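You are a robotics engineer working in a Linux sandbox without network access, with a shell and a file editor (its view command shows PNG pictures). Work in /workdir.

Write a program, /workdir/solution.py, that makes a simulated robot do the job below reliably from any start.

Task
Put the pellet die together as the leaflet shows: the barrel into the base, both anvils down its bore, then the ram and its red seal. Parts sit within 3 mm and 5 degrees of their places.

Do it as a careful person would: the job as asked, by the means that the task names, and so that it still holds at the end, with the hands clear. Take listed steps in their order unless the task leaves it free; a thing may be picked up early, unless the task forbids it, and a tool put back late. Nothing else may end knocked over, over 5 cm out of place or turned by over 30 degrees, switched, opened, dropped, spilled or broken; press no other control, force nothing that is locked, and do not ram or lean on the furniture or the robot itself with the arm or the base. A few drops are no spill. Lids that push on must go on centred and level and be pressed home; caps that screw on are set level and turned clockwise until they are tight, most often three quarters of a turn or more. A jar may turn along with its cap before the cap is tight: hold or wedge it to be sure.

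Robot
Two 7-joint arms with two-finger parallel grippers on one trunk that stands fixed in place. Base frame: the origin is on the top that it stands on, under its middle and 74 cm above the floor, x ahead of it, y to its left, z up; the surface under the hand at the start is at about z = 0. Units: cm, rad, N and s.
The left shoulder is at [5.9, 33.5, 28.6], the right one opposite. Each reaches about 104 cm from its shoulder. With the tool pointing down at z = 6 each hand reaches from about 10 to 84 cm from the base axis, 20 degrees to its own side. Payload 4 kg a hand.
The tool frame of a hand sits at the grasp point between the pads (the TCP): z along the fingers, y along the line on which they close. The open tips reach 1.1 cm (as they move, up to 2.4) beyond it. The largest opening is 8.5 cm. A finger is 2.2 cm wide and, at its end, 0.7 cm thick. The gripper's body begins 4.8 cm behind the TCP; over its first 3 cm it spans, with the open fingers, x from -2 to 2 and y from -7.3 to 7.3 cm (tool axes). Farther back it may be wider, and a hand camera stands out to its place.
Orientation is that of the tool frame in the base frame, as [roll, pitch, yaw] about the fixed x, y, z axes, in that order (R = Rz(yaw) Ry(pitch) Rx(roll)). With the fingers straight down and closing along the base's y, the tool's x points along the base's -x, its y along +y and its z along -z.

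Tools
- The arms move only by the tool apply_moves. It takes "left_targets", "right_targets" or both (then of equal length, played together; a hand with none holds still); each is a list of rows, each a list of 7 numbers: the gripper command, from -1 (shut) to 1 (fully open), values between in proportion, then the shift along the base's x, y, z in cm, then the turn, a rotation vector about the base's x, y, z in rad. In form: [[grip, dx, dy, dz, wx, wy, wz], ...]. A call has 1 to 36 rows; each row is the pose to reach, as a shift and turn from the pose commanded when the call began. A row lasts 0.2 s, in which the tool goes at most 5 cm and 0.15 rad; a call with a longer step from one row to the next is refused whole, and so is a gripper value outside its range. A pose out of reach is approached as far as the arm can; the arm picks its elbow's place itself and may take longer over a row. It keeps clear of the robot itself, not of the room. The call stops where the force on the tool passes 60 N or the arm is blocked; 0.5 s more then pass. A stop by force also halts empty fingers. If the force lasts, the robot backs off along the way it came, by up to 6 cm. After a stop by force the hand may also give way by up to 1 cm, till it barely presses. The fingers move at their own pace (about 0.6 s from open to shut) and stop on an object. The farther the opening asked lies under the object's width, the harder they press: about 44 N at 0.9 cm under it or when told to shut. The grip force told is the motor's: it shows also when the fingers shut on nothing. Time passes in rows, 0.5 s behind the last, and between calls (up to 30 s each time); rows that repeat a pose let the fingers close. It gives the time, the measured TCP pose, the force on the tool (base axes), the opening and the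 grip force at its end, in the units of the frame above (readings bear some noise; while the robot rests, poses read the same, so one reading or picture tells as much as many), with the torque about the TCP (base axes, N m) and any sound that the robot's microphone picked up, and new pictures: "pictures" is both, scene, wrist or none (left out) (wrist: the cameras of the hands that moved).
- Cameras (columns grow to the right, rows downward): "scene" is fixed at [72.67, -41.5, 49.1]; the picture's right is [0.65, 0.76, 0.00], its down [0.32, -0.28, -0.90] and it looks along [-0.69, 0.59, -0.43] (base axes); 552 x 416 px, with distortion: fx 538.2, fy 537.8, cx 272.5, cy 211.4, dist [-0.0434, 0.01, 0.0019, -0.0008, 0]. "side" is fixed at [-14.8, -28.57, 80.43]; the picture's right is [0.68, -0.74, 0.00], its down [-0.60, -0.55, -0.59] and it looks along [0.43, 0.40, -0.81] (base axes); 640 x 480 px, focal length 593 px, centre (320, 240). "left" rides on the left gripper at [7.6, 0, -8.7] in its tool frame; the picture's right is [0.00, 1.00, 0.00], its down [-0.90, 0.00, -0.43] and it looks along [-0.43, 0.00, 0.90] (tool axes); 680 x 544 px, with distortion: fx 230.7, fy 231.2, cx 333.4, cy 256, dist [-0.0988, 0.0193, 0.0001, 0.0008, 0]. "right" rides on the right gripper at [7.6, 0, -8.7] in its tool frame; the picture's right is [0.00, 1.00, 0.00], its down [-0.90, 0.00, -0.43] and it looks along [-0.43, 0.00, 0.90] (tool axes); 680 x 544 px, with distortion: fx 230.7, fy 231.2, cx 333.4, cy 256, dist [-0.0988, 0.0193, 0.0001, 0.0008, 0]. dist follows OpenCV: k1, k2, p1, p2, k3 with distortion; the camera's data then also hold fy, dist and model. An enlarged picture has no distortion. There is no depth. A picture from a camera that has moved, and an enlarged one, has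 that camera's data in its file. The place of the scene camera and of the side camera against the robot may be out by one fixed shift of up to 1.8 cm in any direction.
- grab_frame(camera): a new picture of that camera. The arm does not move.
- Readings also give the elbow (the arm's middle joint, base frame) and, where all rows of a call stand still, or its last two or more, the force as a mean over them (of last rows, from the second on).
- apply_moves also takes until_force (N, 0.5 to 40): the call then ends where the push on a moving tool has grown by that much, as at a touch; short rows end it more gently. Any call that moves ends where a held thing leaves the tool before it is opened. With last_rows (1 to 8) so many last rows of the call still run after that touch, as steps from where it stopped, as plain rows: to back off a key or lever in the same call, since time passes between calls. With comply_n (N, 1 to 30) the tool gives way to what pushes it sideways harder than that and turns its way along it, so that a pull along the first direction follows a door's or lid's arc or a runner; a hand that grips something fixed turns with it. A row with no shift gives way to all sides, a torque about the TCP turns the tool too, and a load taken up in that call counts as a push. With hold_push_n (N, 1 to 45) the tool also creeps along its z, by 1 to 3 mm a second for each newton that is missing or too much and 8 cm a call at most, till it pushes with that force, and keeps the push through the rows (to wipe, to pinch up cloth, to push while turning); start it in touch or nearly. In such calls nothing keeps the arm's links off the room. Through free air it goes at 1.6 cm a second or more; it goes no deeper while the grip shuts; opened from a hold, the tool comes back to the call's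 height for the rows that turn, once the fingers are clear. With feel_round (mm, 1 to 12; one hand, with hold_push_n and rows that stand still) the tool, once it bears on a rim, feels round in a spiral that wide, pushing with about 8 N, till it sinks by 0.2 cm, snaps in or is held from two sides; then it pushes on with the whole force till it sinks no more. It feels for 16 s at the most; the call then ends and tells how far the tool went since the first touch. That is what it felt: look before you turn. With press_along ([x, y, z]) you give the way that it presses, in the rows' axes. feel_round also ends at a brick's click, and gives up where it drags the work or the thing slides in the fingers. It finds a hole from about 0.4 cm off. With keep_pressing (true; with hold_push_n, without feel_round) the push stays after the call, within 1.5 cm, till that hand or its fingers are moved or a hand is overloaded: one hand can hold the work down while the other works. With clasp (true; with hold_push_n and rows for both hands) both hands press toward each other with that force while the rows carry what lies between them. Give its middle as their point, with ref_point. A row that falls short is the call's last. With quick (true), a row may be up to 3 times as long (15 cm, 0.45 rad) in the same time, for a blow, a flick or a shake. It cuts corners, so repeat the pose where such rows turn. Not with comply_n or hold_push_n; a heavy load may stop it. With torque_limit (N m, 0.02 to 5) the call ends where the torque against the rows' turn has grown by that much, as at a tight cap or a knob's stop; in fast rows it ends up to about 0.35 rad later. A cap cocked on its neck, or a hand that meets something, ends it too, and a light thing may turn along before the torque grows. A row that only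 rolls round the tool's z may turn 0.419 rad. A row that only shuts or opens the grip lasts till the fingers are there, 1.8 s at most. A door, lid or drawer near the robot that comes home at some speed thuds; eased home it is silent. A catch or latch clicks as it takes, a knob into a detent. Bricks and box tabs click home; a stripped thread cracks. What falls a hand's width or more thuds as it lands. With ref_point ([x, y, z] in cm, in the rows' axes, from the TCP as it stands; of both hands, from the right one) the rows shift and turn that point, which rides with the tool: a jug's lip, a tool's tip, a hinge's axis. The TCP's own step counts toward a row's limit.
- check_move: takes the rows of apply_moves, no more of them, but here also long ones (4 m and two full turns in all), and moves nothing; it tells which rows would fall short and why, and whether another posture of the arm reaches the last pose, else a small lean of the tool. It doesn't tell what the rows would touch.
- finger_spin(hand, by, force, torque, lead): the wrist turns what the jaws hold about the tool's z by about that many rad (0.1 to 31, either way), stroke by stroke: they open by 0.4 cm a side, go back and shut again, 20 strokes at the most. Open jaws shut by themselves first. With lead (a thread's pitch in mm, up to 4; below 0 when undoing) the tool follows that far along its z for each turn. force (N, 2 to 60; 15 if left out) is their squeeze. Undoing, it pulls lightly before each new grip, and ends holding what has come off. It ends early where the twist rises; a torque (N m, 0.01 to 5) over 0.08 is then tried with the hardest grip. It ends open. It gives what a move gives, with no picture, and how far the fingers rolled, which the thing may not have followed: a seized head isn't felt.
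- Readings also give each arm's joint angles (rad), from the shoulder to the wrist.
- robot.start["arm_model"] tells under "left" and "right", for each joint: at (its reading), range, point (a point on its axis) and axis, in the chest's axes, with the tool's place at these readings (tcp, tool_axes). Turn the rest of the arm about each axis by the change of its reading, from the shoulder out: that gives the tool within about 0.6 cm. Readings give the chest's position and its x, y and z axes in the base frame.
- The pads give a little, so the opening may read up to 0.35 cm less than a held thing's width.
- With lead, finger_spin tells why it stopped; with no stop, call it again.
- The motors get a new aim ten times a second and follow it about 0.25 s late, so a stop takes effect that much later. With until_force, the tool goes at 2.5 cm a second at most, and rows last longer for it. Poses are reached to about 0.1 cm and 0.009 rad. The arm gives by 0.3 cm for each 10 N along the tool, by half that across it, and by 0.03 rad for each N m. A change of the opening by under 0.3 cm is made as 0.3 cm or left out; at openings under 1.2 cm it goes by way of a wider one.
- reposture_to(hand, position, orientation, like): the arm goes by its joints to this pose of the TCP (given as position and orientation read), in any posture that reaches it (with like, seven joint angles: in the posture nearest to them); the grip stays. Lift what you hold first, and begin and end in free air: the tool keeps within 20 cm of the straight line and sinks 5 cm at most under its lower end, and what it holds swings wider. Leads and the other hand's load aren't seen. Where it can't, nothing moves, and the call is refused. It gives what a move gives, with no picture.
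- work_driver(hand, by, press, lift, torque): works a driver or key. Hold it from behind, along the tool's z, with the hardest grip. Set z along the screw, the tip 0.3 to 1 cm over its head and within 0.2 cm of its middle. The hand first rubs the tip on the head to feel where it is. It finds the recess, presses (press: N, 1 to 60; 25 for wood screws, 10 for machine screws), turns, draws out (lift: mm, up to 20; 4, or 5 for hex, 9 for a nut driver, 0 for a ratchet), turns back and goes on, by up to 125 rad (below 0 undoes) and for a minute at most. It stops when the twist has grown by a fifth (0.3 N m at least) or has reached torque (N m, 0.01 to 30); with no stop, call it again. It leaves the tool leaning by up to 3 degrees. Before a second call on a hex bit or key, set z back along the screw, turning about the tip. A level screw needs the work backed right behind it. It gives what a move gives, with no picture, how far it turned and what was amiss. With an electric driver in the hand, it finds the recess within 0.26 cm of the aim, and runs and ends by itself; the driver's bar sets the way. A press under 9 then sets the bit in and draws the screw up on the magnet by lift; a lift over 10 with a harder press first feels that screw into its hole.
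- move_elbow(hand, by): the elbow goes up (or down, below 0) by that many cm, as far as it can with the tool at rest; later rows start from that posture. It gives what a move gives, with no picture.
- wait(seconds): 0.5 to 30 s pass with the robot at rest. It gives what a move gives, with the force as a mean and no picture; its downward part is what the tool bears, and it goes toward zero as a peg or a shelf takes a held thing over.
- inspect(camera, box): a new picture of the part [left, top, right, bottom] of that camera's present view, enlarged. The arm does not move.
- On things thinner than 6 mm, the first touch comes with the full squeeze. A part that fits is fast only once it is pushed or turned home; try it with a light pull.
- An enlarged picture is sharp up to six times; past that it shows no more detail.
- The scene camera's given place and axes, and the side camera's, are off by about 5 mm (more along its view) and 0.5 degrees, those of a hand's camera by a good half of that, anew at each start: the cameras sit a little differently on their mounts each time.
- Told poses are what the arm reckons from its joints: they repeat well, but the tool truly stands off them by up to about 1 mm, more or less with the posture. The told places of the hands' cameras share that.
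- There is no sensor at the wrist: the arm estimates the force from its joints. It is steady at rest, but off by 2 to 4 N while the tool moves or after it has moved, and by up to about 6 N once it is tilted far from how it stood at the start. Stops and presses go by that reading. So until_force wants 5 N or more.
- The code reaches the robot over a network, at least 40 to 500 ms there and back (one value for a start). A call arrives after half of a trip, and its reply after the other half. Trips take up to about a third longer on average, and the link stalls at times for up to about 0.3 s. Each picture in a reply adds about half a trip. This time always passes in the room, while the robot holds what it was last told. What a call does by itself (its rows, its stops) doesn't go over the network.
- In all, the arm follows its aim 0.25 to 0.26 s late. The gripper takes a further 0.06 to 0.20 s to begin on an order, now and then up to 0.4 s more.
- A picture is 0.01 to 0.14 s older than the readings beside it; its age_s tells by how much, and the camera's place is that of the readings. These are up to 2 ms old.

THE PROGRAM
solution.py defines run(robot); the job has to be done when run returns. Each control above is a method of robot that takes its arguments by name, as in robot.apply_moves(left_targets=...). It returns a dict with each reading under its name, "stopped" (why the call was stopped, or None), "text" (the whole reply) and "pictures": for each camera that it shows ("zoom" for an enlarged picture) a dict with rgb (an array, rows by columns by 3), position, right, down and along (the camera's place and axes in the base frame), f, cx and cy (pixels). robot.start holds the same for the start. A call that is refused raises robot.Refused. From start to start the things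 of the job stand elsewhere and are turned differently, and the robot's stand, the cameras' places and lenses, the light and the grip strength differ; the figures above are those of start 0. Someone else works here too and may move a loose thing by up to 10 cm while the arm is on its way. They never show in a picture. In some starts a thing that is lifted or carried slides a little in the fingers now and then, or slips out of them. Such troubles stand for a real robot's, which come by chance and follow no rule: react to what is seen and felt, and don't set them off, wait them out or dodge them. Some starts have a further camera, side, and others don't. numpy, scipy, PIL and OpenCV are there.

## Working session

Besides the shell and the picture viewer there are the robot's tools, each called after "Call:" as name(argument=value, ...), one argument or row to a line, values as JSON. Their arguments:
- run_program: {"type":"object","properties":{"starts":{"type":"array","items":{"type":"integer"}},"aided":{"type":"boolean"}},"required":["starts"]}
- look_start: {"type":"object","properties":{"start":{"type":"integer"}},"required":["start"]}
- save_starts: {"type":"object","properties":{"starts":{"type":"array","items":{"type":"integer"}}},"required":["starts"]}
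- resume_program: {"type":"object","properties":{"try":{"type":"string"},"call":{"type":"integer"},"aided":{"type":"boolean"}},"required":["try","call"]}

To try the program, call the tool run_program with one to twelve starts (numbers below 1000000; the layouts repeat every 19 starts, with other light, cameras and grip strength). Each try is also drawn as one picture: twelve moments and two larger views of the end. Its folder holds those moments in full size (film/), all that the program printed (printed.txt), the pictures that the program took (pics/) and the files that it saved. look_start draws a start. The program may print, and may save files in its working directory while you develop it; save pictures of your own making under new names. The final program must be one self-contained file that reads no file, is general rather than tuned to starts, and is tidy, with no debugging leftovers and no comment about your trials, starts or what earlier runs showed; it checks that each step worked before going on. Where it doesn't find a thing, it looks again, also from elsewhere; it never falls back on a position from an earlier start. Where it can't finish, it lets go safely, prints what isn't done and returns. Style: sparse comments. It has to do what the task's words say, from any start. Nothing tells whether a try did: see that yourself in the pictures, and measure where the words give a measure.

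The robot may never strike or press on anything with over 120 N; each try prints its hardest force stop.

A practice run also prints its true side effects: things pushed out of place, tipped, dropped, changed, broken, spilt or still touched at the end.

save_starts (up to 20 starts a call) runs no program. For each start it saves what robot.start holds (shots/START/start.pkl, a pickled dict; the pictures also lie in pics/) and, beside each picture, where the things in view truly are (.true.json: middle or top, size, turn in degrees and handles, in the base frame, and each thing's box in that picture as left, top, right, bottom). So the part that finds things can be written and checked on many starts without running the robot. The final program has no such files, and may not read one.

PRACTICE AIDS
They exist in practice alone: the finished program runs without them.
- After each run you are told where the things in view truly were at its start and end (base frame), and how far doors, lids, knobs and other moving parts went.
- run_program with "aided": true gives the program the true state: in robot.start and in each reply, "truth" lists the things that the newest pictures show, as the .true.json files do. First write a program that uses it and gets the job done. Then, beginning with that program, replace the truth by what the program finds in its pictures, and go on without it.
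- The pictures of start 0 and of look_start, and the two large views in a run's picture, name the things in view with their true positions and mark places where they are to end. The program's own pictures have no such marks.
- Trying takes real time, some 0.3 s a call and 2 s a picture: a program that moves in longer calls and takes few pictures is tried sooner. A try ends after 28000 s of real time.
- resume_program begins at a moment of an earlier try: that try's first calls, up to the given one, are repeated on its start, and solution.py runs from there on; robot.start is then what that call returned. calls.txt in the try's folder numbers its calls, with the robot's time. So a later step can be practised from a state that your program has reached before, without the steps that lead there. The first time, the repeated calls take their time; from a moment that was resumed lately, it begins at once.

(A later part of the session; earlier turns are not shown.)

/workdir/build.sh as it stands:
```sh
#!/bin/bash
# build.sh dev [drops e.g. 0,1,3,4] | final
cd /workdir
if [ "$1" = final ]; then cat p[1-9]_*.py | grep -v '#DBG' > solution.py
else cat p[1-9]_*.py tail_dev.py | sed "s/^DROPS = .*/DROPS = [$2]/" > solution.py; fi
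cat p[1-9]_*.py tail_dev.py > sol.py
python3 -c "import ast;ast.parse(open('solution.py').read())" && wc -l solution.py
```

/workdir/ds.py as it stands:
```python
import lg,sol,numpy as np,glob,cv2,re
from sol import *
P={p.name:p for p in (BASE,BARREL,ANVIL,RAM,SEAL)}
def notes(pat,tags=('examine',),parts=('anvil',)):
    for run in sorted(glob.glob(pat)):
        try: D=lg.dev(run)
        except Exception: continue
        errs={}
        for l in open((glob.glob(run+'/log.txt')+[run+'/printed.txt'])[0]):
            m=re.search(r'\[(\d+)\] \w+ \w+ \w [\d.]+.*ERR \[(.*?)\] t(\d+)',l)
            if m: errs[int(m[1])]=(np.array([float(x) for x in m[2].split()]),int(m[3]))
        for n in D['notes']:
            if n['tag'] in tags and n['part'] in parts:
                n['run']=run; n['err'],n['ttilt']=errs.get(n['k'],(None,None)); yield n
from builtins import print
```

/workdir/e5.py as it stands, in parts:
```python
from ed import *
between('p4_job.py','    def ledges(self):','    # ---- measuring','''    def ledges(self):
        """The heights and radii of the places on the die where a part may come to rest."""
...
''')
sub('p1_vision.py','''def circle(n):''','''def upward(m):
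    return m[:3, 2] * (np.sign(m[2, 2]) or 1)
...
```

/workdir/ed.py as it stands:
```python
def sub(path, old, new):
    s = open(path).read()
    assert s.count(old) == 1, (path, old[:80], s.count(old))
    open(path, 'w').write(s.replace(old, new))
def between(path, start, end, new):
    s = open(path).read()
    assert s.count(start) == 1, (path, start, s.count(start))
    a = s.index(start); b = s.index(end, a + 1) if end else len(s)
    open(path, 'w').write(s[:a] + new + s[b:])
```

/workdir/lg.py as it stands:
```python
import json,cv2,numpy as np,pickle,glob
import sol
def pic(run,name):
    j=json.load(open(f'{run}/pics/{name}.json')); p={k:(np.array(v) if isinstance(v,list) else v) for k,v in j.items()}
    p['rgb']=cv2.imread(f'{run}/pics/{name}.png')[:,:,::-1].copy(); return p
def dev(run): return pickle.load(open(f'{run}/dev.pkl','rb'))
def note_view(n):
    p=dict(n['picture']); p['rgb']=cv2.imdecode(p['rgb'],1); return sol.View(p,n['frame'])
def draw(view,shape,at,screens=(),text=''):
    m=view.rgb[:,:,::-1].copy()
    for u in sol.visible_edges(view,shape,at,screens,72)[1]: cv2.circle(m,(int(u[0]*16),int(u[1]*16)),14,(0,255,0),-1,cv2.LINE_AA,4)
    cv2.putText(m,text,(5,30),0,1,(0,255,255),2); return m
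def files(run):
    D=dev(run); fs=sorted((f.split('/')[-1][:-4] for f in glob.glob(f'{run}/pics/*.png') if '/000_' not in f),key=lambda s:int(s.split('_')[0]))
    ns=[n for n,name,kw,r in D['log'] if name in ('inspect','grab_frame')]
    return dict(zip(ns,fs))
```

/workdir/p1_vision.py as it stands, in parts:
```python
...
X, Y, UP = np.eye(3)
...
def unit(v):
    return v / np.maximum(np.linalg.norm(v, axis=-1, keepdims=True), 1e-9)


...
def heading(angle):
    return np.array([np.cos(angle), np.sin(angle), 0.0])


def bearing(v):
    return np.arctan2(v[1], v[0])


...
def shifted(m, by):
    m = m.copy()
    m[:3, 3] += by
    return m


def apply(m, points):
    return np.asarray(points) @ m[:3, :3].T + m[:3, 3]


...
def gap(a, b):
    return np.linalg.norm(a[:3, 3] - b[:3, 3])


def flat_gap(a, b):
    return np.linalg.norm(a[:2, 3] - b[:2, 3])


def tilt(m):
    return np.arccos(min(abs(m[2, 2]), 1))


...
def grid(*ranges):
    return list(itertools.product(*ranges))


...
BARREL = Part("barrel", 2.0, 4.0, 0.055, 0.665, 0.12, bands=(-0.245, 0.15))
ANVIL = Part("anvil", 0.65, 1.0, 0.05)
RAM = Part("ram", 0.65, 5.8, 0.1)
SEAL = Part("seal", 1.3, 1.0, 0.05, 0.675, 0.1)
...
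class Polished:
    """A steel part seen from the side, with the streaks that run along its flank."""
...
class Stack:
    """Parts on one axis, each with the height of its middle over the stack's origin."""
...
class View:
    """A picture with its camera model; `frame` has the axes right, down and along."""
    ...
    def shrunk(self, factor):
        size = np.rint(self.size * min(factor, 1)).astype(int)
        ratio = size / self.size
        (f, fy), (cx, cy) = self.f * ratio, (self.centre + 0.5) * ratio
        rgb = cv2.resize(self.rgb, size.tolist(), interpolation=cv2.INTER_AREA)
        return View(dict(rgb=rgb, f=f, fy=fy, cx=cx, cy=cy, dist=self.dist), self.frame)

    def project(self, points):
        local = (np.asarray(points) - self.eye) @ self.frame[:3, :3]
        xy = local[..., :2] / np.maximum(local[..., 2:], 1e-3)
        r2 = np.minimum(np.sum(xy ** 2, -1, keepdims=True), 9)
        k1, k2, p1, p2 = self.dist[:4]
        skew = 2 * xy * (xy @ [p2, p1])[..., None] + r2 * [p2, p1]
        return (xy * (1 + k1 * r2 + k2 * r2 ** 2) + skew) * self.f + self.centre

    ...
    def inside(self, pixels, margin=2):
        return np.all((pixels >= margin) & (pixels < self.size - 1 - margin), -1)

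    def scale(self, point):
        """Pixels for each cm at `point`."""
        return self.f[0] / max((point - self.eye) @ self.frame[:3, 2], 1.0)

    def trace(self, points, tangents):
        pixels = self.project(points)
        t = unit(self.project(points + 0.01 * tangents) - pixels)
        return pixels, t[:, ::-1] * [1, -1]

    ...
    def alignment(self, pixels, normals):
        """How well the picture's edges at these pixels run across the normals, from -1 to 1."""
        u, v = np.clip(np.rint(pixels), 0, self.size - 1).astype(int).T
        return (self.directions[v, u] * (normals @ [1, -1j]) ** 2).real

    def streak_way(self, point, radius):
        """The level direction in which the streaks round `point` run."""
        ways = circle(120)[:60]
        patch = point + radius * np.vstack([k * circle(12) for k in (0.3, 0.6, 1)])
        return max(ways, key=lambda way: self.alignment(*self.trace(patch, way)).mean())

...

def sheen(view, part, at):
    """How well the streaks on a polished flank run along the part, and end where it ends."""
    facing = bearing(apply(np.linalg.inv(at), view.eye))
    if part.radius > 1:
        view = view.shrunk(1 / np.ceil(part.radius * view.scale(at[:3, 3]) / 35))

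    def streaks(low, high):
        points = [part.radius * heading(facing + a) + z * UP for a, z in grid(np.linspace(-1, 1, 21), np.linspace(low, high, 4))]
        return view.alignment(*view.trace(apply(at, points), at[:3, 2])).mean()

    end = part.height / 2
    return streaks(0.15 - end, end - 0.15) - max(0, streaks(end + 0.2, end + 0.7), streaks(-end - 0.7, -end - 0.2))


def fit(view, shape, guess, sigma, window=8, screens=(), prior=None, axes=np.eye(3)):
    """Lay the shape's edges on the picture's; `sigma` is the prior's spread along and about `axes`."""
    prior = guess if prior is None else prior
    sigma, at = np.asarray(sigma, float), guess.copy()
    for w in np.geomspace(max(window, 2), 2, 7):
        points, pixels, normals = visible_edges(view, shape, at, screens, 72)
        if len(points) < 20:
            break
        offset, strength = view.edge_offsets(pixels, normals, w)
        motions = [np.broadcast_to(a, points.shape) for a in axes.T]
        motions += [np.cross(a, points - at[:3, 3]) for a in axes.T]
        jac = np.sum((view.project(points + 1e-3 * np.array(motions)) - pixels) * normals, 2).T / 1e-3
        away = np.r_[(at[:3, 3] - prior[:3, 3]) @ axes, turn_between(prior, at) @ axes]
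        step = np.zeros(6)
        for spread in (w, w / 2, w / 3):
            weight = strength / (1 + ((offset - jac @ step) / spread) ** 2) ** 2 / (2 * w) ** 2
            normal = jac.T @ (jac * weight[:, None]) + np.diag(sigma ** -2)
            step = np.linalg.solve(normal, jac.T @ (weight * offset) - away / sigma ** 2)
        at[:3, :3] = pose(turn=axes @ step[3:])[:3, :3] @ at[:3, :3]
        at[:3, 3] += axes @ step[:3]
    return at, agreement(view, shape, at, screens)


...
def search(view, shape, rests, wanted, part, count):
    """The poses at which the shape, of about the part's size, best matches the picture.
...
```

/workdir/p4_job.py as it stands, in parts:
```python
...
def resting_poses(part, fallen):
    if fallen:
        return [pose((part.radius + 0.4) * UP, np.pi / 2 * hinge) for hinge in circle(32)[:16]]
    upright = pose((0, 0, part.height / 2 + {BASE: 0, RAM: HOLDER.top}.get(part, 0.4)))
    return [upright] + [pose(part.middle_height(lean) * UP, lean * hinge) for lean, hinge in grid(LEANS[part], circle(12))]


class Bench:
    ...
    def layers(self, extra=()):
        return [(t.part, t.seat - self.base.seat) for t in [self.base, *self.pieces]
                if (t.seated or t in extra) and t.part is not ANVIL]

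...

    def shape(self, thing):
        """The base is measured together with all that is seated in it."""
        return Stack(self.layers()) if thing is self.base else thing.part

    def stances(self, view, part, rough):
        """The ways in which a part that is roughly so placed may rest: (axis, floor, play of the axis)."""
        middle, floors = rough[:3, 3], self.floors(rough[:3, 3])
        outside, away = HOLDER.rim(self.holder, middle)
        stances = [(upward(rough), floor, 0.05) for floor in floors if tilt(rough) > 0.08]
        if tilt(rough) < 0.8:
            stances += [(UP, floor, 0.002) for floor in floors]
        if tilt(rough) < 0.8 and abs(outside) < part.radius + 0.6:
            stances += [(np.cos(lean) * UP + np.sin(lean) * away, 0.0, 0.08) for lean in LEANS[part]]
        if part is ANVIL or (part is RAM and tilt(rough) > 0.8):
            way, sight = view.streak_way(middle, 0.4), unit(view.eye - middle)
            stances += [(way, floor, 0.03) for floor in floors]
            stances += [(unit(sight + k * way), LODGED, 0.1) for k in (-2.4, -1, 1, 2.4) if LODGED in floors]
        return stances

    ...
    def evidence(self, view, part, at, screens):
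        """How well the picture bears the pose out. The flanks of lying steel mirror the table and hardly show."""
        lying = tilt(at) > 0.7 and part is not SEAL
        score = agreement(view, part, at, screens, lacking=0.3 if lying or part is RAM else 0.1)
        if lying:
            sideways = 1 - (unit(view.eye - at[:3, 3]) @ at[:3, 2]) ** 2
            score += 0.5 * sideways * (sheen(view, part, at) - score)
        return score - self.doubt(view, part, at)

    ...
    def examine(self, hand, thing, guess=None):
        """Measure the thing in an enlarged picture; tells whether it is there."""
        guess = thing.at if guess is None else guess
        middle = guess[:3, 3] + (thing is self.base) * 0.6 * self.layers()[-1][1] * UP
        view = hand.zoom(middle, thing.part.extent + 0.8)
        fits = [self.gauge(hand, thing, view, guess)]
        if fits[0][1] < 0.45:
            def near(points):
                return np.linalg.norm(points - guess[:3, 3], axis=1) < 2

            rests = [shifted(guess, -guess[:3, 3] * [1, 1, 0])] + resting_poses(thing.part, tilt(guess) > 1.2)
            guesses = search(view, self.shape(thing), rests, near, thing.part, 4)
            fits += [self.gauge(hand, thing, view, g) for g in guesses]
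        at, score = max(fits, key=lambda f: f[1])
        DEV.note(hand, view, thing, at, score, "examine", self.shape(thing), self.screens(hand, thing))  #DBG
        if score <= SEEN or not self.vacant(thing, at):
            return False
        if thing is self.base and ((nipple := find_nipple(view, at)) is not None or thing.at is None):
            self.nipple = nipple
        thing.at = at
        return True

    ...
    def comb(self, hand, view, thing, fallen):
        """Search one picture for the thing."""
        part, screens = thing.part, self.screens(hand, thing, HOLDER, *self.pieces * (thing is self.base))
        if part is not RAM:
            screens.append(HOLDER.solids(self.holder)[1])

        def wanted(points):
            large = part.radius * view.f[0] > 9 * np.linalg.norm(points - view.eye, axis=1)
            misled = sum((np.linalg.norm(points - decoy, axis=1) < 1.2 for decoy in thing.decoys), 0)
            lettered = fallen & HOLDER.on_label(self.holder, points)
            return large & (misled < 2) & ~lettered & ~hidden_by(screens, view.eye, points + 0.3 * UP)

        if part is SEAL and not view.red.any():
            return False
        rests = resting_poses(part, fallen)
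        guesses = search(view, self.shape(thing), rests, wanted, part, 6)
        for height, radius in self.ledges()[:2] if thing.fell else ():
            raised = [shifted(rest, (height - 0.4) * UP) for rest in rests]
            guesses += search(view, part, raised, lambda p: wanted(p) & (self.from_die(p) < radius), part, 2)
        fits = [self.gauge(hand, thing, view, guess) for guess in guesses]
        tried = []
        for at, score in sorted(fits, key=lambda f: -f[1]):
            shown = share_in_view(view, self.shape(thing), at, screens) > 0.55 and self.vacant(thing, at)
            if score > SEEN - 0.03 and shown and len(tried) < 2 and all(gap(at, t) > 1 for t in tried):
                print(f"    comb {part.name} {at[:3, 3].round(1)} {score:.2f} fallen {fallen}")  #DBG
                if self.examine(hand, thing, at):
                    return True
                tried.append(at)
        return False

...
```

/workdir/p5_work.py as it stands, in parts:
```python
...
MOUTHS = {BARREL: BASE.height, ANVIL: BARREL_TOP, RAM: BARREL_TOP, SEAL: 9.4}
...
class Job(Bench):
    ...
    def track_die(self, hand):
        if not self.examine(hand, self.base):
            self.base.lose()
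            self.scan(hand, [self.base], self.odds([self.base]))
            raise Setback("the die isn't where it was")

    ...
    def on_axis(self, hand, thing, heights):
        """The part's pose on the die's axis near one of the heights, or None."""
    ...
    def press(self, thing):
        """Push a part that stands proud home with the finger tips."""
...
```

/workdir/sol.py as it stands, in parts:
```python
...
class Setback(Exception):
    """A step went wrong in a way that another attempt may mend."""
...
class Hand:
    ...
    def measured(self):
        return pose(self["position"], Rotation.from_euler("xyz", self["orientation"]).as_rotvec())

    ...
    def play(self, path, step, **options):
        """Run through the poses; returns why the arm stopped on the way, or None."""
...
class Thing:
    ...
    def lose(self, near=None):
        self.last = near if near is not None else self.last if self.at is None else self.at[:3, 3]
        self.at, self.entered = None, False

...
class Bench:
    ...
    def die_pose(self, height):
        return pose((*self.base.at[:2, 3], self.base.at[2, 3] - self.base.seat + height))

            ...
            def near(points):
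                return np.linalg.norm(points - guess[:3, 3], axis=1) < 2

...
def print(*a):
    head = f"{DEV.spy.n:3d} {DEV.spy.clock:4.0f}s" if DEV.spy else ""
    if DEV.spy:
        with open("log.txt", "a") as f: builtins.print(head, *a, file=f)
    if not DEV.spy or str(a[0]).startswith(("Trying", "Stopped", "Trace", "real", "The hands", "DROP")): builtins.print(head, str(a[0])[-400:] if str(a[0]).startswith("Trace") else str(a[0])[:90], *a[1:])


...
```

```bash
cd /workdir; python3 - <<'E'
from ed import *
between('p1_vision.py','def sheen(','def fit(','''def sheen(view, part, at):
    """How well the streaks on a polished flank run along the part, and end where it ends."""
    facing, end = bearing(apply(np.linalg.inv(at), view.eye)), part.height / 2
    flank = [part.radius * heading(facing + a) for a in np.linspace(-1, 1, 21)]
    if part.radius > 1:
        view = view.shrunk(1 / np.ceil(part.radius * view.scale(at[:3, 3]) / 35))

    def streaks(heights):
        return view.alignment(*view.trace(apply(at, [f + z * UP for f, z in grid(flank, heights)]), at[:3, 2])).mean()

    beyond = end + np.linspace(0.2, 0.7, 4)
    return streaks(end * np.array([-0.7, -0.35, 0.35, 0.7])) - max(0, streaks(beyond), streaks(-beyond))


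''')
sub('p4_job.py','if part is ANVIL or (part is RAM and tilt(rough) > 0.8):','if part is ANVIL or (part is not SEAL and tilt(rough) > 0.8):')
sub('p4_job.py','''way, sight = view.streak_way(middle, 0.4), unit(view.eye - middle)''','''way, sight = view.streak_way(middle, 0.6 * part.radius), unit(view.eye - middle)''')
E
./build.sh dev; python3 t_comb.py runs/018_start13 barrel 73 83 17 49.4,5,2 | cut -c1-130 | grep -A3 scale;  python3 t_comb.py runs/018_start13 ram 316 325 57 58.9,11.6,1.5 | cut -c1-130 | grep -A3 scale; cat t_ex3.py
```

```text
1928 solution.py
76 096_left scale 8 1.5s
     [-0.17  0.02  0.4 ] -79 -> [0.09 0.12 0.  ] 99 0.60 edges 0.45 sheen 0.77
     [-11.85  21.7    0.4 ] -68 -> [-12.19  22.08   0.  ] 18 -0.03 edges 0.00 sheen -0.06
     [-11.48  21.92   0.4 ] -79 -> [-11.82  22.31   0.  ] 174 0.03 edges 0.00 sheen 0.07
--
78 099_zoom scale 45 0.1s
     [-0.12 -0.12  0.4 ] -79 -> [ 0.07 -0.09  0.05] 100 0.51 edges 0.25 sheen 0.78
     [-0.37 -0.29  0.4 ] -68 -> [-0.08  0.06  0.  ] 100 0.46 edges 0.36 sheen 0.57
     [1.09 0.52 0.4 ] -79 -> [0.96 0.54 0.08] 102 0.36 edges 0.17 sheen 0.57
--
79 100_zoom scale 17 1.1s
     [-0.16 -0.05  0.4 ] -79 -> [0.06 0.11 0.  ] 99 0.50 edges 0.50 sheen 0.50
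     [-0.11  0.2   0.4 ] -68 -> [ 0.04  0.12 -0.  ] 101 0.47 edges 0.50 sheen 0.45
     [1.09 0.59 0.4 ] 11 -> [ 1.41  0.62 -0.  ] 105 0.30 edges 0.17 sheen 0.43
--
80 101_zoom scale 22 0.5s
     [0.04 0.06 0.4 ] -79 -> [0.05 0.1  0.04] 100 0.53 edges 0.50 sheen 0.56
     [0.16 0.14 0.4 ] -79 -> [0.05 0.1  0.  ] 100 0.54 edges 0.50 sheen 0.57
     [-1.2  -0.28  0.4 ] -68 -> [-0.88 -0.16  0.02] 111 0.43 edges 0.26 sheen 0.62
--
81 103_zoom scale 16 0.8s
     [-0.19 -0.15  0.4 ] -79 -> [0.06 0.11 0.02] 100 0.53 edges 0.51 sheen 0.55
     [ 0.28 -0.26  0.4 ] -90 -> [ 0.05  0.11 -0.  ] 101 0.50 edges 0.49 sheen 0.52
     [1.22 0.6  0.4 ] 11 -> [ 1.31  0.63 -0.  ] 108 0.29 edges 0.17 sheen 0.42
--
82 104_zoom scale 23 0.4s
     [-0.11 -0.18  0.4 ] -79 -> [0.05 0.1  0.  ] 99 0.44 edges 0.51 sheen 0.36
     [ 0.27 -0.08  0.4 ] -90 -> [ 0.4   0.11 -0.  ] -87 0.44 edges 0.31 sheen 0.58
     [-7.8  21.86  0.4 ] 23 -> [-7.89 22.04  0.  ] 108 0.01 edges 0.00 sheen 0.03
319 368_left scale 9 1.1s
     [-0.24 -0.08 -0.45] -0 -> [-0.27 -0.34 -0.05] 3 0.53 edges 0.36 sheen 0.71
     [-0.34 -0.07 -0.45] 11 -> [-0.23 -0.18 -0.05] 11 0.53 edges 0.23 sheen 0.85
     [-19.26   7.83  -0.45] 34 -> [-19.59   7.69  -0.84] 34 0.01 edges 0.00 sheen 0.02
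--
321 370_zoom scale 20 1.2s
     [-0.19 -0.17 -0.45] -0 -> [-0.2  -0.17  0.03] 2 0.58 edges 0.40 sheen 0.77
     [-0.23 -0.68 -0.45] -0 -> [-0.21 -0.17  0.01] 2 0.59 edges 0.40 sheen 0.79
     [ 0.28 -0.2  -0.45] -0 -> [-0.2  -0.16 -0.05] 1 0.58 edges 0.39 sheen 0.78
--
322 371_zoom scale 23 0.9s
     [-0.38 -0.31 -0.45] -0 -> [-0.21 -0.17 -0.05] 2 0.34 edges 0.43 sheen 0.23
     [ 0.55 -0.14 -0.45] -0 -> [ 0.47 -0.14 -0.05] 2 0.20 edges 0.20 sheen 0.21
     [-0.26 -0.59 -0.45] -0 -> [-0.21 -0.17 -0.05] 2 0.33 edges 0.43 sheen 0.23
--
323 372_zoom scale 18 1.3s
     [-0.27 -0.08 -0.45] -0 -> [-0.21 -0.16 -0.03] 1 0.60 edges 0.40 sheen 0.81
     [-0.8  -0.62 -0.45] -0 -> [-0.51 -0.46 -0.04] 1 0.47 edges 0.27 sheen 0.68
     [-0.32 -0.71 -0.45] -11 -> [-0.19 -0.77 -0.04] -9 0.44 edges 0.30 sheen 0.57
from t_ex import *
def one(n):
    if holder_of(n) is None or n['err'] is None: return None
    b=bench(n); v=lg.note_view(n); sc=[Solid(c) for c in n['screens']]; part=P[n['part']]; t=time.process_time()
    at,s=b.settle(v,part,n['at'],sc); t=time.process_time()-t
    true=n['at'][:3,3]-n['err']; e=np.linalg.norm(at[:3,3]-true); e0=np.linalg.norm(n['err'])
    c=v.project(at[:3,3]).astype(int); r=int((part.extent+1)*v.scale(at[:3,3])); c=np.clip(c,0,v.size-1)
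    m=np.pad(lg.draw(v,part,at,sc),((r,r),(r,r),(0,0)))[c[1]:c[1]+2*r,c[0]:c[0]+2*r]; m=cv2.resize(m,(200,200),interpolation=cv2.INTER_AREA)
    cv2.putText(m,f"{n['run'][5:8]}_{n['run'][14:]} {n['k']} {s:.2f} t{np.degrees(tilt(at)):.0f} e{e:.1f}",(2,14),0,0.42,(0,0,255),1)
    tt=min(n['ttilt'],180-n['ttilt'])
    kind='miss' if e0<0.9 and s<0.38 else 'false' if e>1.2 and s>0.3 else 'off' if s>0.3 and e<1.2 and (e>0.55 or abs(np.degrees(tilt(at))-tt)>6) else 'lodged' if n['ttilt']==118 and e0<1 else 'ok'
    return kind,n['run'][5:],n['k'],n['part'],n['score'],s,e,np.degrees(tilt(at)),tt,t,m
if __name__=='__main__':
    ns=list(notes(sys.argv[1],('examine',),sys.argv[2].split(',')))
    with Pool(2) as p: rs=[r for r in p.map(one,ns) if r]
    bad=sorted([r for r in rs if r[0]!='ok'],key=lambda r:r[0])
    for r in bad: print('%s %s %d %s %.2f->%.2f err %.2f tilt %.0f true %d'%r[:-2])
    print(len(rs),np.mean([r[-2] for r in rs]))
    ims=[r[-1] for r in bad][:48]
    while len(ims)%8: ims.append(ims[0]*0)
    cv2.imwrite('v/a.jpg',np.vstack([np.hstack(ims[i:i+8]) for i in range(0,len(ims),8)]))
```

```bash
cd /workdir; python3 - <<'E'
from ed import *
sub('p4_job.py','''            score += 0.5 * sideways * (sheen(view, part, at) - score)''','''            score += 0.5 * sideways * (min(sheen(view, part, at), 0.65) - score)''')
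sub('p4_job.py','''    def shape(self, thing):
        """The base is measured together with all that is seated in it."""
        return Stack(self.layers()) if thing is self.base else thing.part
''','''    def shape(self, thing, lying=False):
        """The base is measured together with all that is seated in it."""
        if thing is self.base:
            return Stack(self.layers())
        return Polished(thing.part) if lying and thing.part is not SEAL else thing.part
''')
sub('p4_job.py','''            rests = [shifted(guess, -guess[:3, 3] * [1, 1, 0])] + resting_poses(thing.part, tilt(guess) > 1.2)
            guesses = search(view, self.shape(thing), rests, near, thing.part, 4)''','''            lying = tilt(guess) > 1.2
            rests = [shifted(guess, -guess[:3, 3] * [1, 1, 0])] + resting_poses(thing.part, lying)
            guesses = search(view, self.shape(thing, lying), rests, near, thing.part, 4)''')
sub('p4_job.py','''        rests = resting_poses(part, fallen)
        guesses = search(view, self.shape(thing), rests, wanted, part, 6)''','''        shape, rests = self.shape(thing, fallen), resting_poses(part, fallen)
        guesses = search(view, shape, rests, wanted, part, 6)''')
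sub('p4_job.py','''search(view, part, raised, lambda''','''search(view, shape, raised, lambda''')
E
cat > t_rank.py <<'E'
# rank of the true place among coarse-search guesses on logged wide/tile pictures
import sys
from ds import *
from multiprocessing import Pool
N={"die barrel":BARREL,"die anvil":ANVIL,"die ram":RAM,"ram seal":SEAL}
def jobs(pat,lying):
    for run in sorted(glob.glob(pat)):
        D=lg.dev(run); fs=lg.files(run); used={n['call'] for n in D['notes']}
        for n,name,kw,r in D['log']:
            if n in fs and n not in used:
                for t in r.get('truth',[]):
                    tt=min(t['tilt'],180-t['tilt'])
                    if t['name'] in N and (tt>80)==lying and t['centre'][2]<3 and (lying or abs(t['centre'][2]-N[t['name']].height/2-0.4)<0.5): yield run,fs[n],t['name'],t['centre'],lying
def one(j):
    run,f,name,c,lying=j; part=N[name]; c=np.array(c); v=View(lg.pic(run,f))
    if 'zoom' not in f or not v.inside(v.project(c),part.extent*v.scale(c)) or part.radius*v.scale(c)<9: return None
    out=[]
    for shape in (part,Polished(part)) if lying and part is not SEAL else (part,):
        gs=search(v,shape,resting_poses(part,lying),lambda p:np.ones(len(p),bool),part,12)
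        px=v.project(c); out.append(next((i for i,g in enumerate(gs) if np.linalg.norm(v.project(g[:3,3])-px)<0.9*v.scale(c)),-1))
    return run[5:],f,part.name,round(v.scale(c)),out
if __name__=='__main__':
    js=list(jobs(sys.argv[1],sys.argv[2]=='lying')); rng=np.random.default_rng(0); js=[js[i] for i in sorted(rng.permutation(len(js))[:int(sys.argv[3])])]
    with Pool(2) as p: rs=[r for r in p.map(one,js) if r]
    for part in ('anvil','barrel','ram','seal'):
        a=[r[4] for r in rs if r[2]==part]
        print(part,len(a),' '.join('/'.join(map(str,x)) for x in a))
E
./build.sh dev; time python3 t_rank.py 'runs/01[78]_*' lying 260; time python3 t_rank.py 'runs/01[5678]_*' upright 300
```

```text
1931 solution.py
anvil 29 6/1 11/0 10/0 -1/10 -1/1 -1/3 -1/0 0/0 -1/3 6/0 7/0 7/0 0/0 6/0 -1/0 1/0 2/0 11/0 -1/0 -1/4 4/0 4/0 -1/2 -1/-1 -1/-1 -1/0 7/0 2/0 -1/-1
barrel 4 2/1 0/0 0/0 0/0
ram 18 0/0 0/0 0/0 0/0 0/0 0/0 0/1 1/0 -1/0 -1/1 0/0 0/0 0/0 0/0 0/0 0/0 0/0 0/0
seal 0 
anvil 22 0 0 0 -1 0 1 0 4 4 2 0 0 5 -1 1 1 1 1 0 -1 -1 2
barrel 1 0
ram 0 
seal 25 0 2 0 0 0 0 0 0 0 0 0 0 0 0 0 0 0 0 0 0 2 0 0 0 0
real	0m47.464s
user	1m19.105s
sys	0m1.184s

real	0m16.708s
user	0m26.701s
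sys	0m0.922s
```

```bash
cd /workdir; cp sol.py /tmp/sol_keep.py; sed -i 's/_, once = np.unique.*/once = slice(None)/' sol.py; python3 t_rank.py 'runs/01[5678]_*' upright 700; cp /tmp/sol_keep.py sol.py;  python3 t_rank.py 'runs/01[5678]_*' upright 700; time python3 t_ex3.py 'runs/01[5-8]_*' anvil,ram,barrel,seal
```

```text
anvil 53 2 0 0 0 -1 0 -1 0 0 0 1 0 4 4 2 0 0 3 4 2 1 0 0 0 0 2 1 5 -1 0 1 4 2 3 -1 -1 4 1 3 0 1 0 0 7 1 1 3 2 0 -1 2 2 4
barrel 5 0 0 0 -1 0
ram 0 
seal 52 0 0 0 0 0 0 0 0 0 0 0 -1 0 0 0 0 0 0 2 0 0 0 0 0 0 0 0 0 0 0 0 0 1 0 0 0 0 0 0 0 4 0 0 0 0 0 0 0 0 0 0 0
anvil 53 2 0 0 0 -1 0 -1 0 0 0 1 0 4 4 2 0 0 3 5 3 1 0 0 0 0 2 1 5 -1 0 1 4 1 2 -1 -1 2 1 3 0 1 0 0 -1 1 0 3 1 0 -1 2 2 4
barrel 5 0 0 7 0 0
ram 0 
seal 52 0 2 0 0 0 0 0 0 0 0 0 -1 0 0 0 0 0 0 2 0 1 0 0 0 0 0 0 0 0 0 0 0 1 0 0 0 0 0 0 0 1 2 0 0 0 0 0 0 0 0 0 0
false 015_start7 68 anvil 0.41->0.40 err 28.30 tilt 0 true 0
false 017_start7 11 barrel 0.32->0.32 err 1.34 tilt 0 true 25
false 018_start13 61 ram 0.33->0.33 err 39.59 tilt 0 true 90
false 018_start13 77 seal 0.73->0.73 err 18.05 tilt 0 true 0
false 018_start13 78 seal 0.58->0.58 err 18.02 tilt 0 true 0
false 018_start13 79 seal 0.43->0.43 err 18.01 tilt 0 true 0
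lodged 017_start13 47 anvil 0.33->0.50 err 0.14 tilt 63 true 62
lodged 017_start13 49 anvil 0.21->0.43 err 0.11 tilt 65 true 62
lodged 017_start13 54 anvil 0.17->0.40 err 0.04 tilt 66 true 62
lodged 017_start13 66 anvil 0.26->0.41 err 0.20 tilt 66 true 62
lodged 017_start13 67 anvil 0.27->0.51 err 0.16 tilt 65 true 62
lodged 017_start13 80 anvil 0.29->0.51 err 0.14 tilt 63 true 62
miss 015_start17 15 ram 0.05->0.05 err 0.23 tilt 0 true 0
miss 015_start17 16 ram 0.05->0.06 err 0.30 tilt 0 true 0
miss 015_start8 5 anvil 0.37->0.38 err 0.11 tilt 0 true 0
miss 016_start13 14 barrel 0.16->0.19 err 0.31 tilt 15 true 18
miss 016_start14 15 ram 0.12->0.18 err 0.06 tilt 0 true 0
miss 016_start14 16 ram 0.13->0.19 err 0.05 tilt 0 true 0
miss 017_start13 48 anvil 0.33->0.36 err 0.15 tilt 65 true 62
miss 017_start13 64 anvil 0.28->0.36 err 0.26 tilt 0 true 62
miss 017_start19 38 anvil 0.25->0.34 err 0.42 tilt 90 true 90
miss 017_start7 103 anvil 0.25->0.34 err 0.25 tilt 90 true 90
miss 018_start13 17 barrel 0.12->0.11 err 0.77 tilt 0 true 90
off 016_start15 55 ram 0.42->0.42 err 0.73 tilt 89 true 90
off 016_start19 9 barrel 0.66->0.66 err 0.64 tilt 0 true 13
off 016_start19 11 barrel 0.66->0.66 err 0.65 tilt 0 true 13
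off 018_start19 48 seal 0.66->0.66 err 0.13 tilt 36 true 29
768 0.29571124908333357
real	2m5.982s
user	3m58.786s
sys	0m2.256s
```

View /workdir/v/a.jpg

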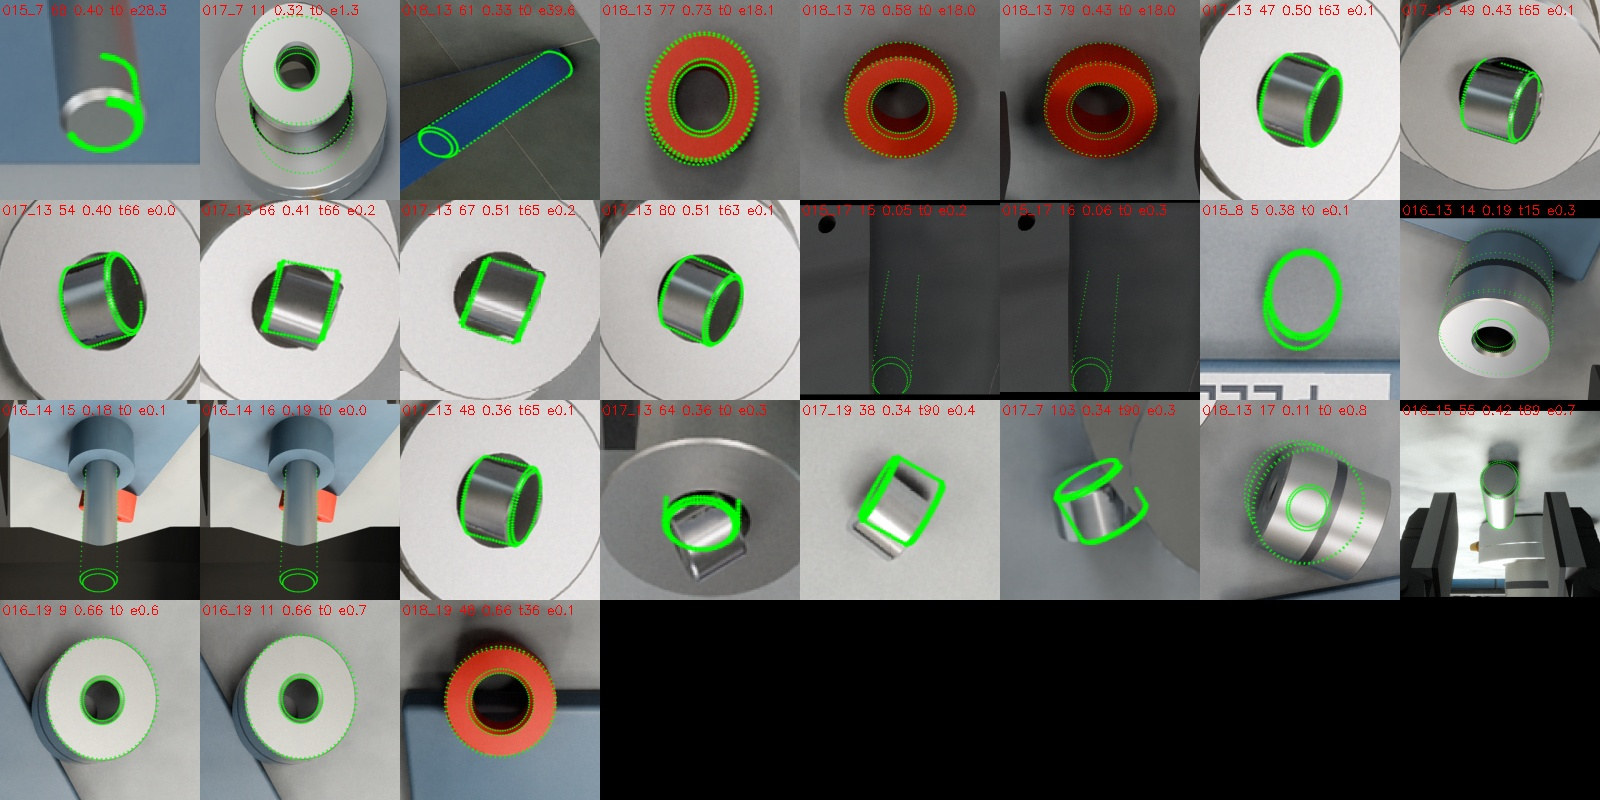

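```bash
cd /workdir; grep -n -v 'check:\|no route\|holder (' runs/018_start13/log.txt | tail -75 | cut -c1-170
```

```text
175:369 1041s    [61] examine ram l 0.33 [78.13 46.19  2.9 ] tilt 0.0 32px/cm  ERR [19.23 34.59  1.4 ] t90
176:369 1041s   look 6 at [ 11. -15.   1.] for ['ram']
178:383 1074s   look 7 at [ 70. -41.   1.] for ['ram']
180:392 1105s   look 8 at [61. 11.  1.] for ['ram']
182:400 1144s    [62] examine ram l 0.08 [60.6  19.89  3.7 ] tilt 0.0 46px/cm  ERR [1.7  8.29 2.2 ] t90
183:406 1144s     comb ram [62.1 10.8  3.7] 0.34 fallen False
184:407 1144s    [63] examine ram l 0.16 [62.1  10.97  3.7 ] tilt 0.0 49px/cm  ERR [ 3.2  -0.63  2.2 ] t90
185:408 1144s     comb ram [58.7 11.5  1.5] 0.43 fallen True
186:409 1144s    [64] examine ram l 0.59 [58.67 11.51  1.48] tilt 89.0 45px/cm  ERR [-0.23 -0.09 -0.02] t90
187:410 1144s   pick ram with left cost 7.5 tilt 0.85 lean 0.70 open 3.0 twist 0.7 at [58.7 11.5  1.5] t89
189:414 1172s    [65] examine ram l 0.63 [58.72 11.47  1.45] tilt 89.9 71px/cm  ERR [-0.18 -0.13 -0.05] t90
190:416 1176s    [66] examine ram l 0.62 [58.77 11.5   1.45] tilt 89.9 71px/cm  ERR [-0.13 -0.1  -0.05] t90
191:420 1181s    [67] held ram l 0.57 [58.8  11.49  5.47] tilt 89.9 77px/cm slid [ 0.    0.02 -0.07] 0.3  ERR [-0.1  -0.11  0.07] t90
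192:426 1191s    [68] examine base l 0.65 [48.19 -4.14  1.27] tilt 0.0 55px/cm  ERR [-0.07 -0.21  0.07] t0
193:427 1191s    [69] held ram l 0.62 [48.11 -4.03 10.14] tilt 0.0 78px/cm slid [ 0. -0.  0.] 0.2  ERR [ 0.01 -0.03  0.14] t179
194:429 1200s   lower: stopped in row 24 (left hand): the force on the tool changed by as much as was asked; the commanded pose now lies on the row's line, as far along a
195:430 1200s    [70] held ram l 0.54 [48.25 -4.12  6.61] tilt 0.0 78px/cm slid [ 0.   -0.01  0.  ] 0.1  ERR [-0.05 -0.12  0.11] t179
196:430 1200s   short 0.04 of entry 2.00
197:433 1204s    [71] examine base l 0.57 [48.18 -4.19  1.27] tilt 0.0 56px/cm  ERR [-0.08 -0.26  0.07] t0
198:434 1204s    [72] on_axis ram l 0.71 [48.18 -4.19  6.57] tilt 0.2 64px/cm  ERR [-0.12 -0.19  0.07] t180
199:434 1204s The ram is in place.
200:435 1204s   pick seal with left cost 1.3 tilt 0.00 lean 0.00 open 4.2 twist 1.1 at [59.9 13.7  1.3] t0
202:440 1212s    [73] examine seal l 0.77 [60.04 13.55  1.33] tilt 0.0 76px/cm  ERR [-0.06 -0.15  0.03] t0
203:442 1216s    [74] examine seal l 0.62 [60.   13.56  1.36] tilt 0.0 94px/cm  ERR [-0.1  -0.14  0.06] t0
204:444 1220s   STOPPED stopped in row 2 (left hand): the held thing left the tool; the commanded pose is now the measured one
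205:446 1221s    [75] held seal l 0.72 [60.09 13.58  3.41] tilt 0.0 100px/cm slid [0.01 0.   0.02] 0.1  ERR [-0.11 -0.12  0.11] t0
206:449 1224s DROP seal near [53.  3. 14.]
207:449 1228s   STOPPED stopped: the held thing left the tool
208:449 1228s Trying the seal again: the left arm stopped short: stopped: the held thing left the tool.
209:450 1228s    [76] held seal l 0.04 [50.48 -0.65 11.45] tilt 0.2 100px/cm slid [-0. -0. -0.] 0.0  ERR [ -9.62 -14.35   0.05] t0
210:451 1233s Trying the seal again: it slipped from the fingers.
211:451 1233s   look 0 at [51.  0.  1.] for ['seal']
213:455 1237s     comb seal [54.8  0.3  0.5] 0.84 fallen False
214:456 1237s    [77] examine seal l 0.73 [54.82  0.31  0.5 ] tilt 0.0 44px/cm  ERR [ -5.28 -13.39 -10.9 ] t0
215:457 1237s   pick seal with left cost 1.2 tilt 0.00 lean 0.00 open 4.2 twist 1.9 at [54.8  0.3  0.5] t0
217:461 1249s    [78] examine seal l 0.58 [54.88  0.32  0.51] tilt 0.0 76px/cm  ERR [ -5.22 -13.38 -10.89] t0
218:463 1253s    [79] examine seal l 0.43 [54.86  0.34  0.52] tilt 0.0 94px/cm  ERR [ -5.24 -13.36 -10.88] t0
219:467 1258s    [80] held seal l 0.46 [54.97  0.31  2.68] tilt 0.7 100px/cm slid [-0.02  0.    0.06] 0.8  ERR [-0.03 -0.19  0.18] t180
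220:471 1264s    [81] examine base l 0.63 [48.22 -4.19  1.21] tilt 0.0 51px/cm  ERR [-0.04 -0.26  0.01] t0
221:472 1264s    [82] held seal l 0.46 [48.1  -4.14 11.42] tilt 0.0 100px/cm slid [-0.01 -0.   -0.01] 0.4  ERR [-0.1  -0.14  0.12] t179
222:474 1268s   lower: None [-1.6 -1.1  1.8]
223:475 1268s    [83] held seal l 0.48 [48.26 -4.21  9.86] tilt 0.0 100px/cm slid [-0.01 -0.    0.05] 0.0  ERR [-0.04 -0.11  0.06] t179
224:475 1268s   short 0.15 of entry 0.19
225:478 1273s    [84] examine base l 0.67 [48.19 -4.23  1.2 ] tilt 0.0 51px/cm  ERR [-0.07 -0.3  -0.  ] t0
226:479 1273s    [85] on_axis seal l 0.62 [48.25 -4.23  9.82] tilt 0.2 73px/cm  ERR [-0.05 -0.23  0.02] t179
227:484 1280s    [86] examine base l 0.63 [48.23 -4.19  1.2 ] tilt 0.0 51px/cm  ERR [-0.03 -0.27 -0.  ] t0
228:487 1291s   press short 0.77 [-0.8  0.3 17.3] None
229:488 1293s   press short 0.10 [-2.1  2.1 16.4] None
230:491 1297s    [87] examine base l 0.63 [48.2  -4.24  1.18] tilt 0.0 51px/cm  ERR [-0.06 -0.21 -0.02] t0
231:492 1297s    [88] on_axis seal l 0.61 [48.24 -4.23  6.31] tilt 0.7 67px/cm  ERR [-0.06 -0.23  0.11] t179
232:495 1302s    [89] examine base l 0.66 [48.22 -4.16  1.2 ] tilt 0.0 50px/cm  ERR [-0.04 -0.14 -0.  ] t0
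233:497 1307s   press short 0.10 [-1.7  0.6  5.9] None
234:500 1310s    [90] examine base l 0.59 [48.2  -4.21  1.18] tilt 0.1 50px/cm  ERR [-0.06 -0.18 -0.02] t0
235:501 1310s    [91] on_axis seal l 0.59 [48.23 -4.18  6.31] tilt 1.7 77px/cm  ERR [-0.07 -0.18  0.11] t179
236:504 1316s    [92] examine base l 0.60 [48.2  -4.17  1.19] tilt 0.1 50px/cm  ERR [-0.06 -0.14 -0.01] t0
237:506 1320s   press short 0.09 [-2.5  0.5  8.6] None
238:508 1323s Trying the seal again: it isn't home.
239:508 1323s   look 0 at [50. -4.  1.] for ['seal']
241:517 1327s   look 1 at [59. 15.  1.] for ['seal']
243:525 1378s   look 2 at [ 27. -19.   1.] for ['seal']
245:539 1418s   look 3 at [69. 34.  1.] for ['seal']
247:552 1441s   look 4 at [24. -1.  1.] for ['seal']
249:558 1453s   look 5 at [37. 43.  1.] for ['seal']
251:567 1476s   look 6 at [ 42. -51.   1.] for ['seal']
253:578 1488s   look 7 at [40. 19.  1.] for ['seal']
255:587 1506s   look 8 at [ 52. -10.   1.] for ['seal']
257:596 1517s   look 9 at [40. 16.  1.] for ['seal']
259:602 1557s   look 10 at [ 75. -38.   1.] for ['seal']
263:613 1593s   look 11 at [-4.  5.  1.] for ['seal']
265:619 1608s   look 12 at [ 11. -45.   1.] for ['seal']
267:629 1635s   look 13 at [42. 21.  1.] for ['seal']
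269:638 1658s   look 14 at [ 2. 29.  1.] for ['seal']
271:646 1681s   look 15 at [ 6. -2.  1.] for ['seal']
273:654 1698s Stopped, as the seal wasn't found. Not in place: seal.
274:657 1711s real 2640 s, cpu 894 s
```

```bash
cd /workdir; python3 - <<'E'
from ed import *
between('p5_work.py','''        stop = hand.play([shifted(goal, -0.3 * UP)], 0.12)
        for _ in range(4):''','''        thing.at = self.die_pose(floor)
''','''        for beyond in np.arange(0.3, 2.2, 0.3):
            stop = hand.play([shifted(goal, -beyond * UP)], 0.12)
            home = hand.measured()[2, 3] - goal[2, 3] < 0.15
            print(f"  press short {hand.measured()[2, 3] - goal[2, 3]:.2f}", hand["contact_force"], stop)  #DBG
            if stop or hand["contact_force"][2] > (28 if home else 46):
                break
''')
between('p5_work.py','''        for _ in range(3):
            self.track_die(hand)
            at = self.on_axis''','''    # ---- the whole job''','''        for presses in range(3):
            if presses:
                hand = self.press(thing)
            self.track_die(hand)
            at = self.on_axis(hand, thing, heights)
            if part is ANVIL:
                home = at is None or at[2, 3] < MOUTHS[ANVIL] - 0.3
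            else:
                limit = 0.3 if presses else 0.2
                home = at is not None and gap(at, self.die_pose(thing.seat)) < limit and tilt(at) < 0.08
            if home:
                thing.seated = True
                return
            if at is None:
                break
            thing.at = at
        if at is None or part is not SEAL:
            thing.lose(self.base.at[:3, 3])
            thing.fell = True
        raise Setback("it isn't home")

''')
E
grep -h 'on_axis' runs/01[5-8]_*/log.txt | awk '{print $5,$7,$8,$9,$10,$11,$12,$13}' | sort | head -150 | column -c 200; grep -h 'press short' runs/01[5-8]_*/log.txt | cut -c1-70 | column -c 200
```

```text
bash: column: command not found
bash: column: command not found
```

```bash
cd /workdir; python3 - <<'E'
from ds import *
rows={}
for run in sorted(glob.glob('runs/01[5-8]_*')):
    base=None
    for n in lg.dev(run)['notes']:
        if n['part']=='base': base=n['at']
        if n['tag']=='on_axis':
            seat={'barrel':3.6,'ram':6.5,'seal':6.1,'anvil':5.3}[n['part']]
            rows.setdefault(n['part'],[]).append((n['at'][2,3]-base[2,3]+1.2-seat,flat_gap(n['at'],base),np.degrees(tilt(n['at'])),n['score']))
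for k,v in rows.items():
    v=np.array(v); near=v[np.abs(v[:,0])<0.5]
    print(k,len(v),len(near),'dz',np.sort(near[:,0]).round(2),'\n flat',np.sort(near[:,1]).round(2)[-8:],'tilt',np.sort(near[:,2]).round(1)[-8:],'score',np.sort(v[:,3]).round(2)[[0,1,2,-3,-2,-1]])
E
grep -h 'press short' runs/01[5-8]_*/log.txt | awk '{printf "%s %s| ", $5, $(NF-1)}'
```

```text
barrel 22 22 dz [-0.02 -0.02 -0.    0.    0.01  0.01  0.01  0.03  0.03  0.04  0.04  0.04  0.04  0.04  0.04  0.05  0.06  0.06  0.06  0.07  0.07  0.07] 
 flat [0.04 0.04 0.04 0.04 0.05 0.05 0.05 0.06] tilt [0.2 0.2 0.2 0.3 0.3 0.5 0.6 0.6] score [0.7  0.72 0.73 0.84 0.85 0.87]
anvil 39 38 dz [-0.09 -0.05 -0.    0.    0.    0.01  0.02  0.03  0.03  0.03  0.04  0.04  0.04  0.05  0.06  0.11  0.11  0.11  0.12  0.12  0.12  0.13  0.15  0.15  0.18  0.19  0.19  0.19  0.19  0.2   0.2   0.21  0.21
  0.21  0.22  0.25  0.31  0.38] 
 flat [0.01 0.01 0.01 0.01 0.02 0.04 0.04 0.05] tilt [0.1 0.1 0.1 0.2 0.2 0.3 0.4 0.4] score [0.17 0.18 0.18 0.43 0.45 0.47]
ram 16 16 dz [-0.03 -0.03 -0.03 -0.03 -0.02 -0.02 -0.01 -0.01 -0.   -0.   -0.    0.    0.01  0.01  0.04  0.05] 
 flat [0.01 0.01 0.02 0.02 0.02 0.02 0.03 0.03] tilt [0.2 0.2 0.3 0.3 0.3 0.3 0.3 0.4] score [0.55 0.69 0.7  0.81 0.83 0.87]
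seal 33 17 dz [0.01 0.02 0.03 0.03 0.04 0.05 0.05 0.05 0.06 0.06 0.06 0.07 0.07 0.08 0.11 0.23 0.23] 
 flat [0.03 0.03 0.04 0.04 0.04 0.04 0.05 0.06] tilt [0.6 0.6 0.7 0.7 0.7 0.7 0.8 1.7] score [0.59 0.61 0.62 0.84 0.85 0.85]
0.65 16.2]| 0.05 17.1]| 0.70 23.3]| 0.25 30.9]| -0.03 41.1]| 0.56 22.7]| -0.02 24.7]| 0.46 11.4]| 0.01 12.5]| 0.35 8.9]| -0.06 11.7]| 0.21 15.6]| -0.05 26.7]| 0.07 11.3]| 0.11 15.4]| 0.66 16.1]| 0.08 16.3]| 0.02 ]| 0.25 16.3]| -0.05 23.6]| 0.16 7.7]| -0.01 13.8]| 0.77 17.3]| 0.10 16.4]| 0.10 5.9]| 0.09 8.6]| 0.25 13.2]| -0.03 17.3]| 0.30 10.2]| -0.05 14.4]| 0.61 13.8]| 0.02 13.8]| 
```

```bash
cd /workdir; for f in p[1-5]_*.py; do grep -n -v '#DBG' $f | awk -v f=$f '{s=$0; sub(/^[0-9]+:/,"",s); if (length(s)>120) print f":"$0}'; done; python3 -m pyflakes --version; python3 -m pylint --version; python3 -m flake8 --version
```

```text
p1_vision.py:220:        self.part, self.stretch = part, np.eye(3) - loss * np.outer(across, across) + 0.012 * np.outer(sideways, sideways)
p2_scene.py:43:    pixels = view.project([at[:3, 3] + ways * radius + z * UP for radius, z in grid(np.arange(3.9, 5.5, 0.3), (-0.2, 0.1))])
p3_arms.py:21:    bend = [(half - PAD_CORNER * (1 - np.sin(a)), tip - PAD_CORNER * (1 - np.cos(a))) for a in np.radians([0, 30, 60, 90])]
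p3_arms.py:41:    return np.vstack([s.wires(1.2 if i % 3 == 2 else 0.8) for i, s in enumerate(fingers)] + [s.wires(3.5) for s in body])
p3_arms.py:134:        guesses = [pose(self.told_mount[:3, :3] @ d) for d in grid((-0.22, 0, 0.22), (-0.22, 0, 0.22), (-0.45, 0, 0.45))]
p3_arms.py:162:        return [rod(self.shoulder, elbow, 5.5, 8), rod(elbow, wrist, 5.5, 8), rod(wrist, backed(self.aim, -3)[:3, 3], 9, 8)]
p3_arms.py:182:        excess = np.array([(29 - length) / 3, (length - 66) / 4, (bend - 1.6) / 0.3, (0.35 - bend) / 0.25, (twist - 2.1) / 0.5])
p3_arms.py:218:            legs = [densified([start, a, top_a], 2, 1), self.crossing(top_a, top_b, curved), densified([top_b, b, goal], 2, 1)]
p3_arms.py:293:        self.reading = self.robot.reposture_to(hand=self.side, position=tool[:3, 3].tolist(), orientation=angles.tolist(),
p4_job.py:39:    return [upright] + [pose(part.middle_height(lean) * UP, lean * hinge) for lean, hinge in grid(LEANS[part], circle(12))]
p4_job.py:87:            solids.append(rod(low, high, 5.7) if self.nipple is None else rod(middle, middle + 5.8 * self.nipple, 0.75, 8))
p4_job.py:259:            halves = np.clip([wide.size[1] / 42 * wide.scale(p) for p in SPOTS[best]], wide.size[1] / 12, wide.size[1] / 3)
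p4_job.py:307:                sought = [t for t in things if t.at is None and not (lying and (t is self.base or not (t.fell or fallen)))]
p5_work.py:90:        """The cheapest of the (cost, hand, poses, ...) options whose poses the arm can go through, and the way there."""
p5_work.py:96:                alike = (swing_between(p, poses[0]) < 0.3 and abs(tilt(p) - tilt(poses[0])) < 0.1 for p in refused[hand])
p5_work.py:123:                hidden = hidden_by(screens, apply(tool, hand.mount[:3, 3]), SPOTS[near]) @ weights / (weights.sum() + 1e-12)
p5_work.py:125:                cost += gap(hand.aim, tool) / 40 + 0.1 * swing_between(hand.aim, tool) + max(0, 8 - wrist_of(tool)[0]) / 6
p5_work.py:201:        spots = [t * ends[0] + (1 - t) * ends[1] + d for t in (0.35, 0.5, 0.65) for d in [0 * X, *4 * circle(6), *8 * circle(8)]]
p5_work.py:215:        costs = [self.effort(hand, [shifted(t, 0.6 * UP), shifted(t, hover * UP), backed(t, 6)], width, solids) for t in tools]
p5_work.py:312:        forms = [Squeezed(part, hand.held[1, :3], loss) for loss in (0, 0.016, 0.032, 0.05, 0.075)] if part is SEAL else [part]
p5_work.py:316:        options = dict(screens=hand.fingers() + self.standing(), prior=expected, axes=np.column_stack([level, closing, plumb]),
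p5_work.py:318:        guesses, sigma = nudged(expected, 0.08, [level, plumb]), [0.03 if part is SEAL else 0.08, 0.03, 0.1, 0.004, 0.03, 0.004]
p5_work.py:324:                guesses = [pose(expected[:3, 3] + x * level + z * plumb, turn * closing) @ pose(-expected[:3, 3]) @ expected
p5_work.py:442:            cocked = [shifted(g, 0.1 * d) @ pose(turn=0.15 * np.cross(UP, d)) for g in (at, guesses[-1]) for d in circle(8)]
p5_work.py:458:            options.append((cost + 4 * abs(lean) + gap(hand.aim, tool) / 30 + 0.2 * swing_between(hand.aim, tool), hand, poses, held))
p5_work.py:482:        heights = np.linspace(MOUTHS[ANVIL] - 0.2, proud, 4) if part is ANVIL else np.arange(thing.seat, proud + 0.1, 0.25)
python3.13: No module named pyflakes
python3.13: No module named pylint
python3.13: No module named flake8
```

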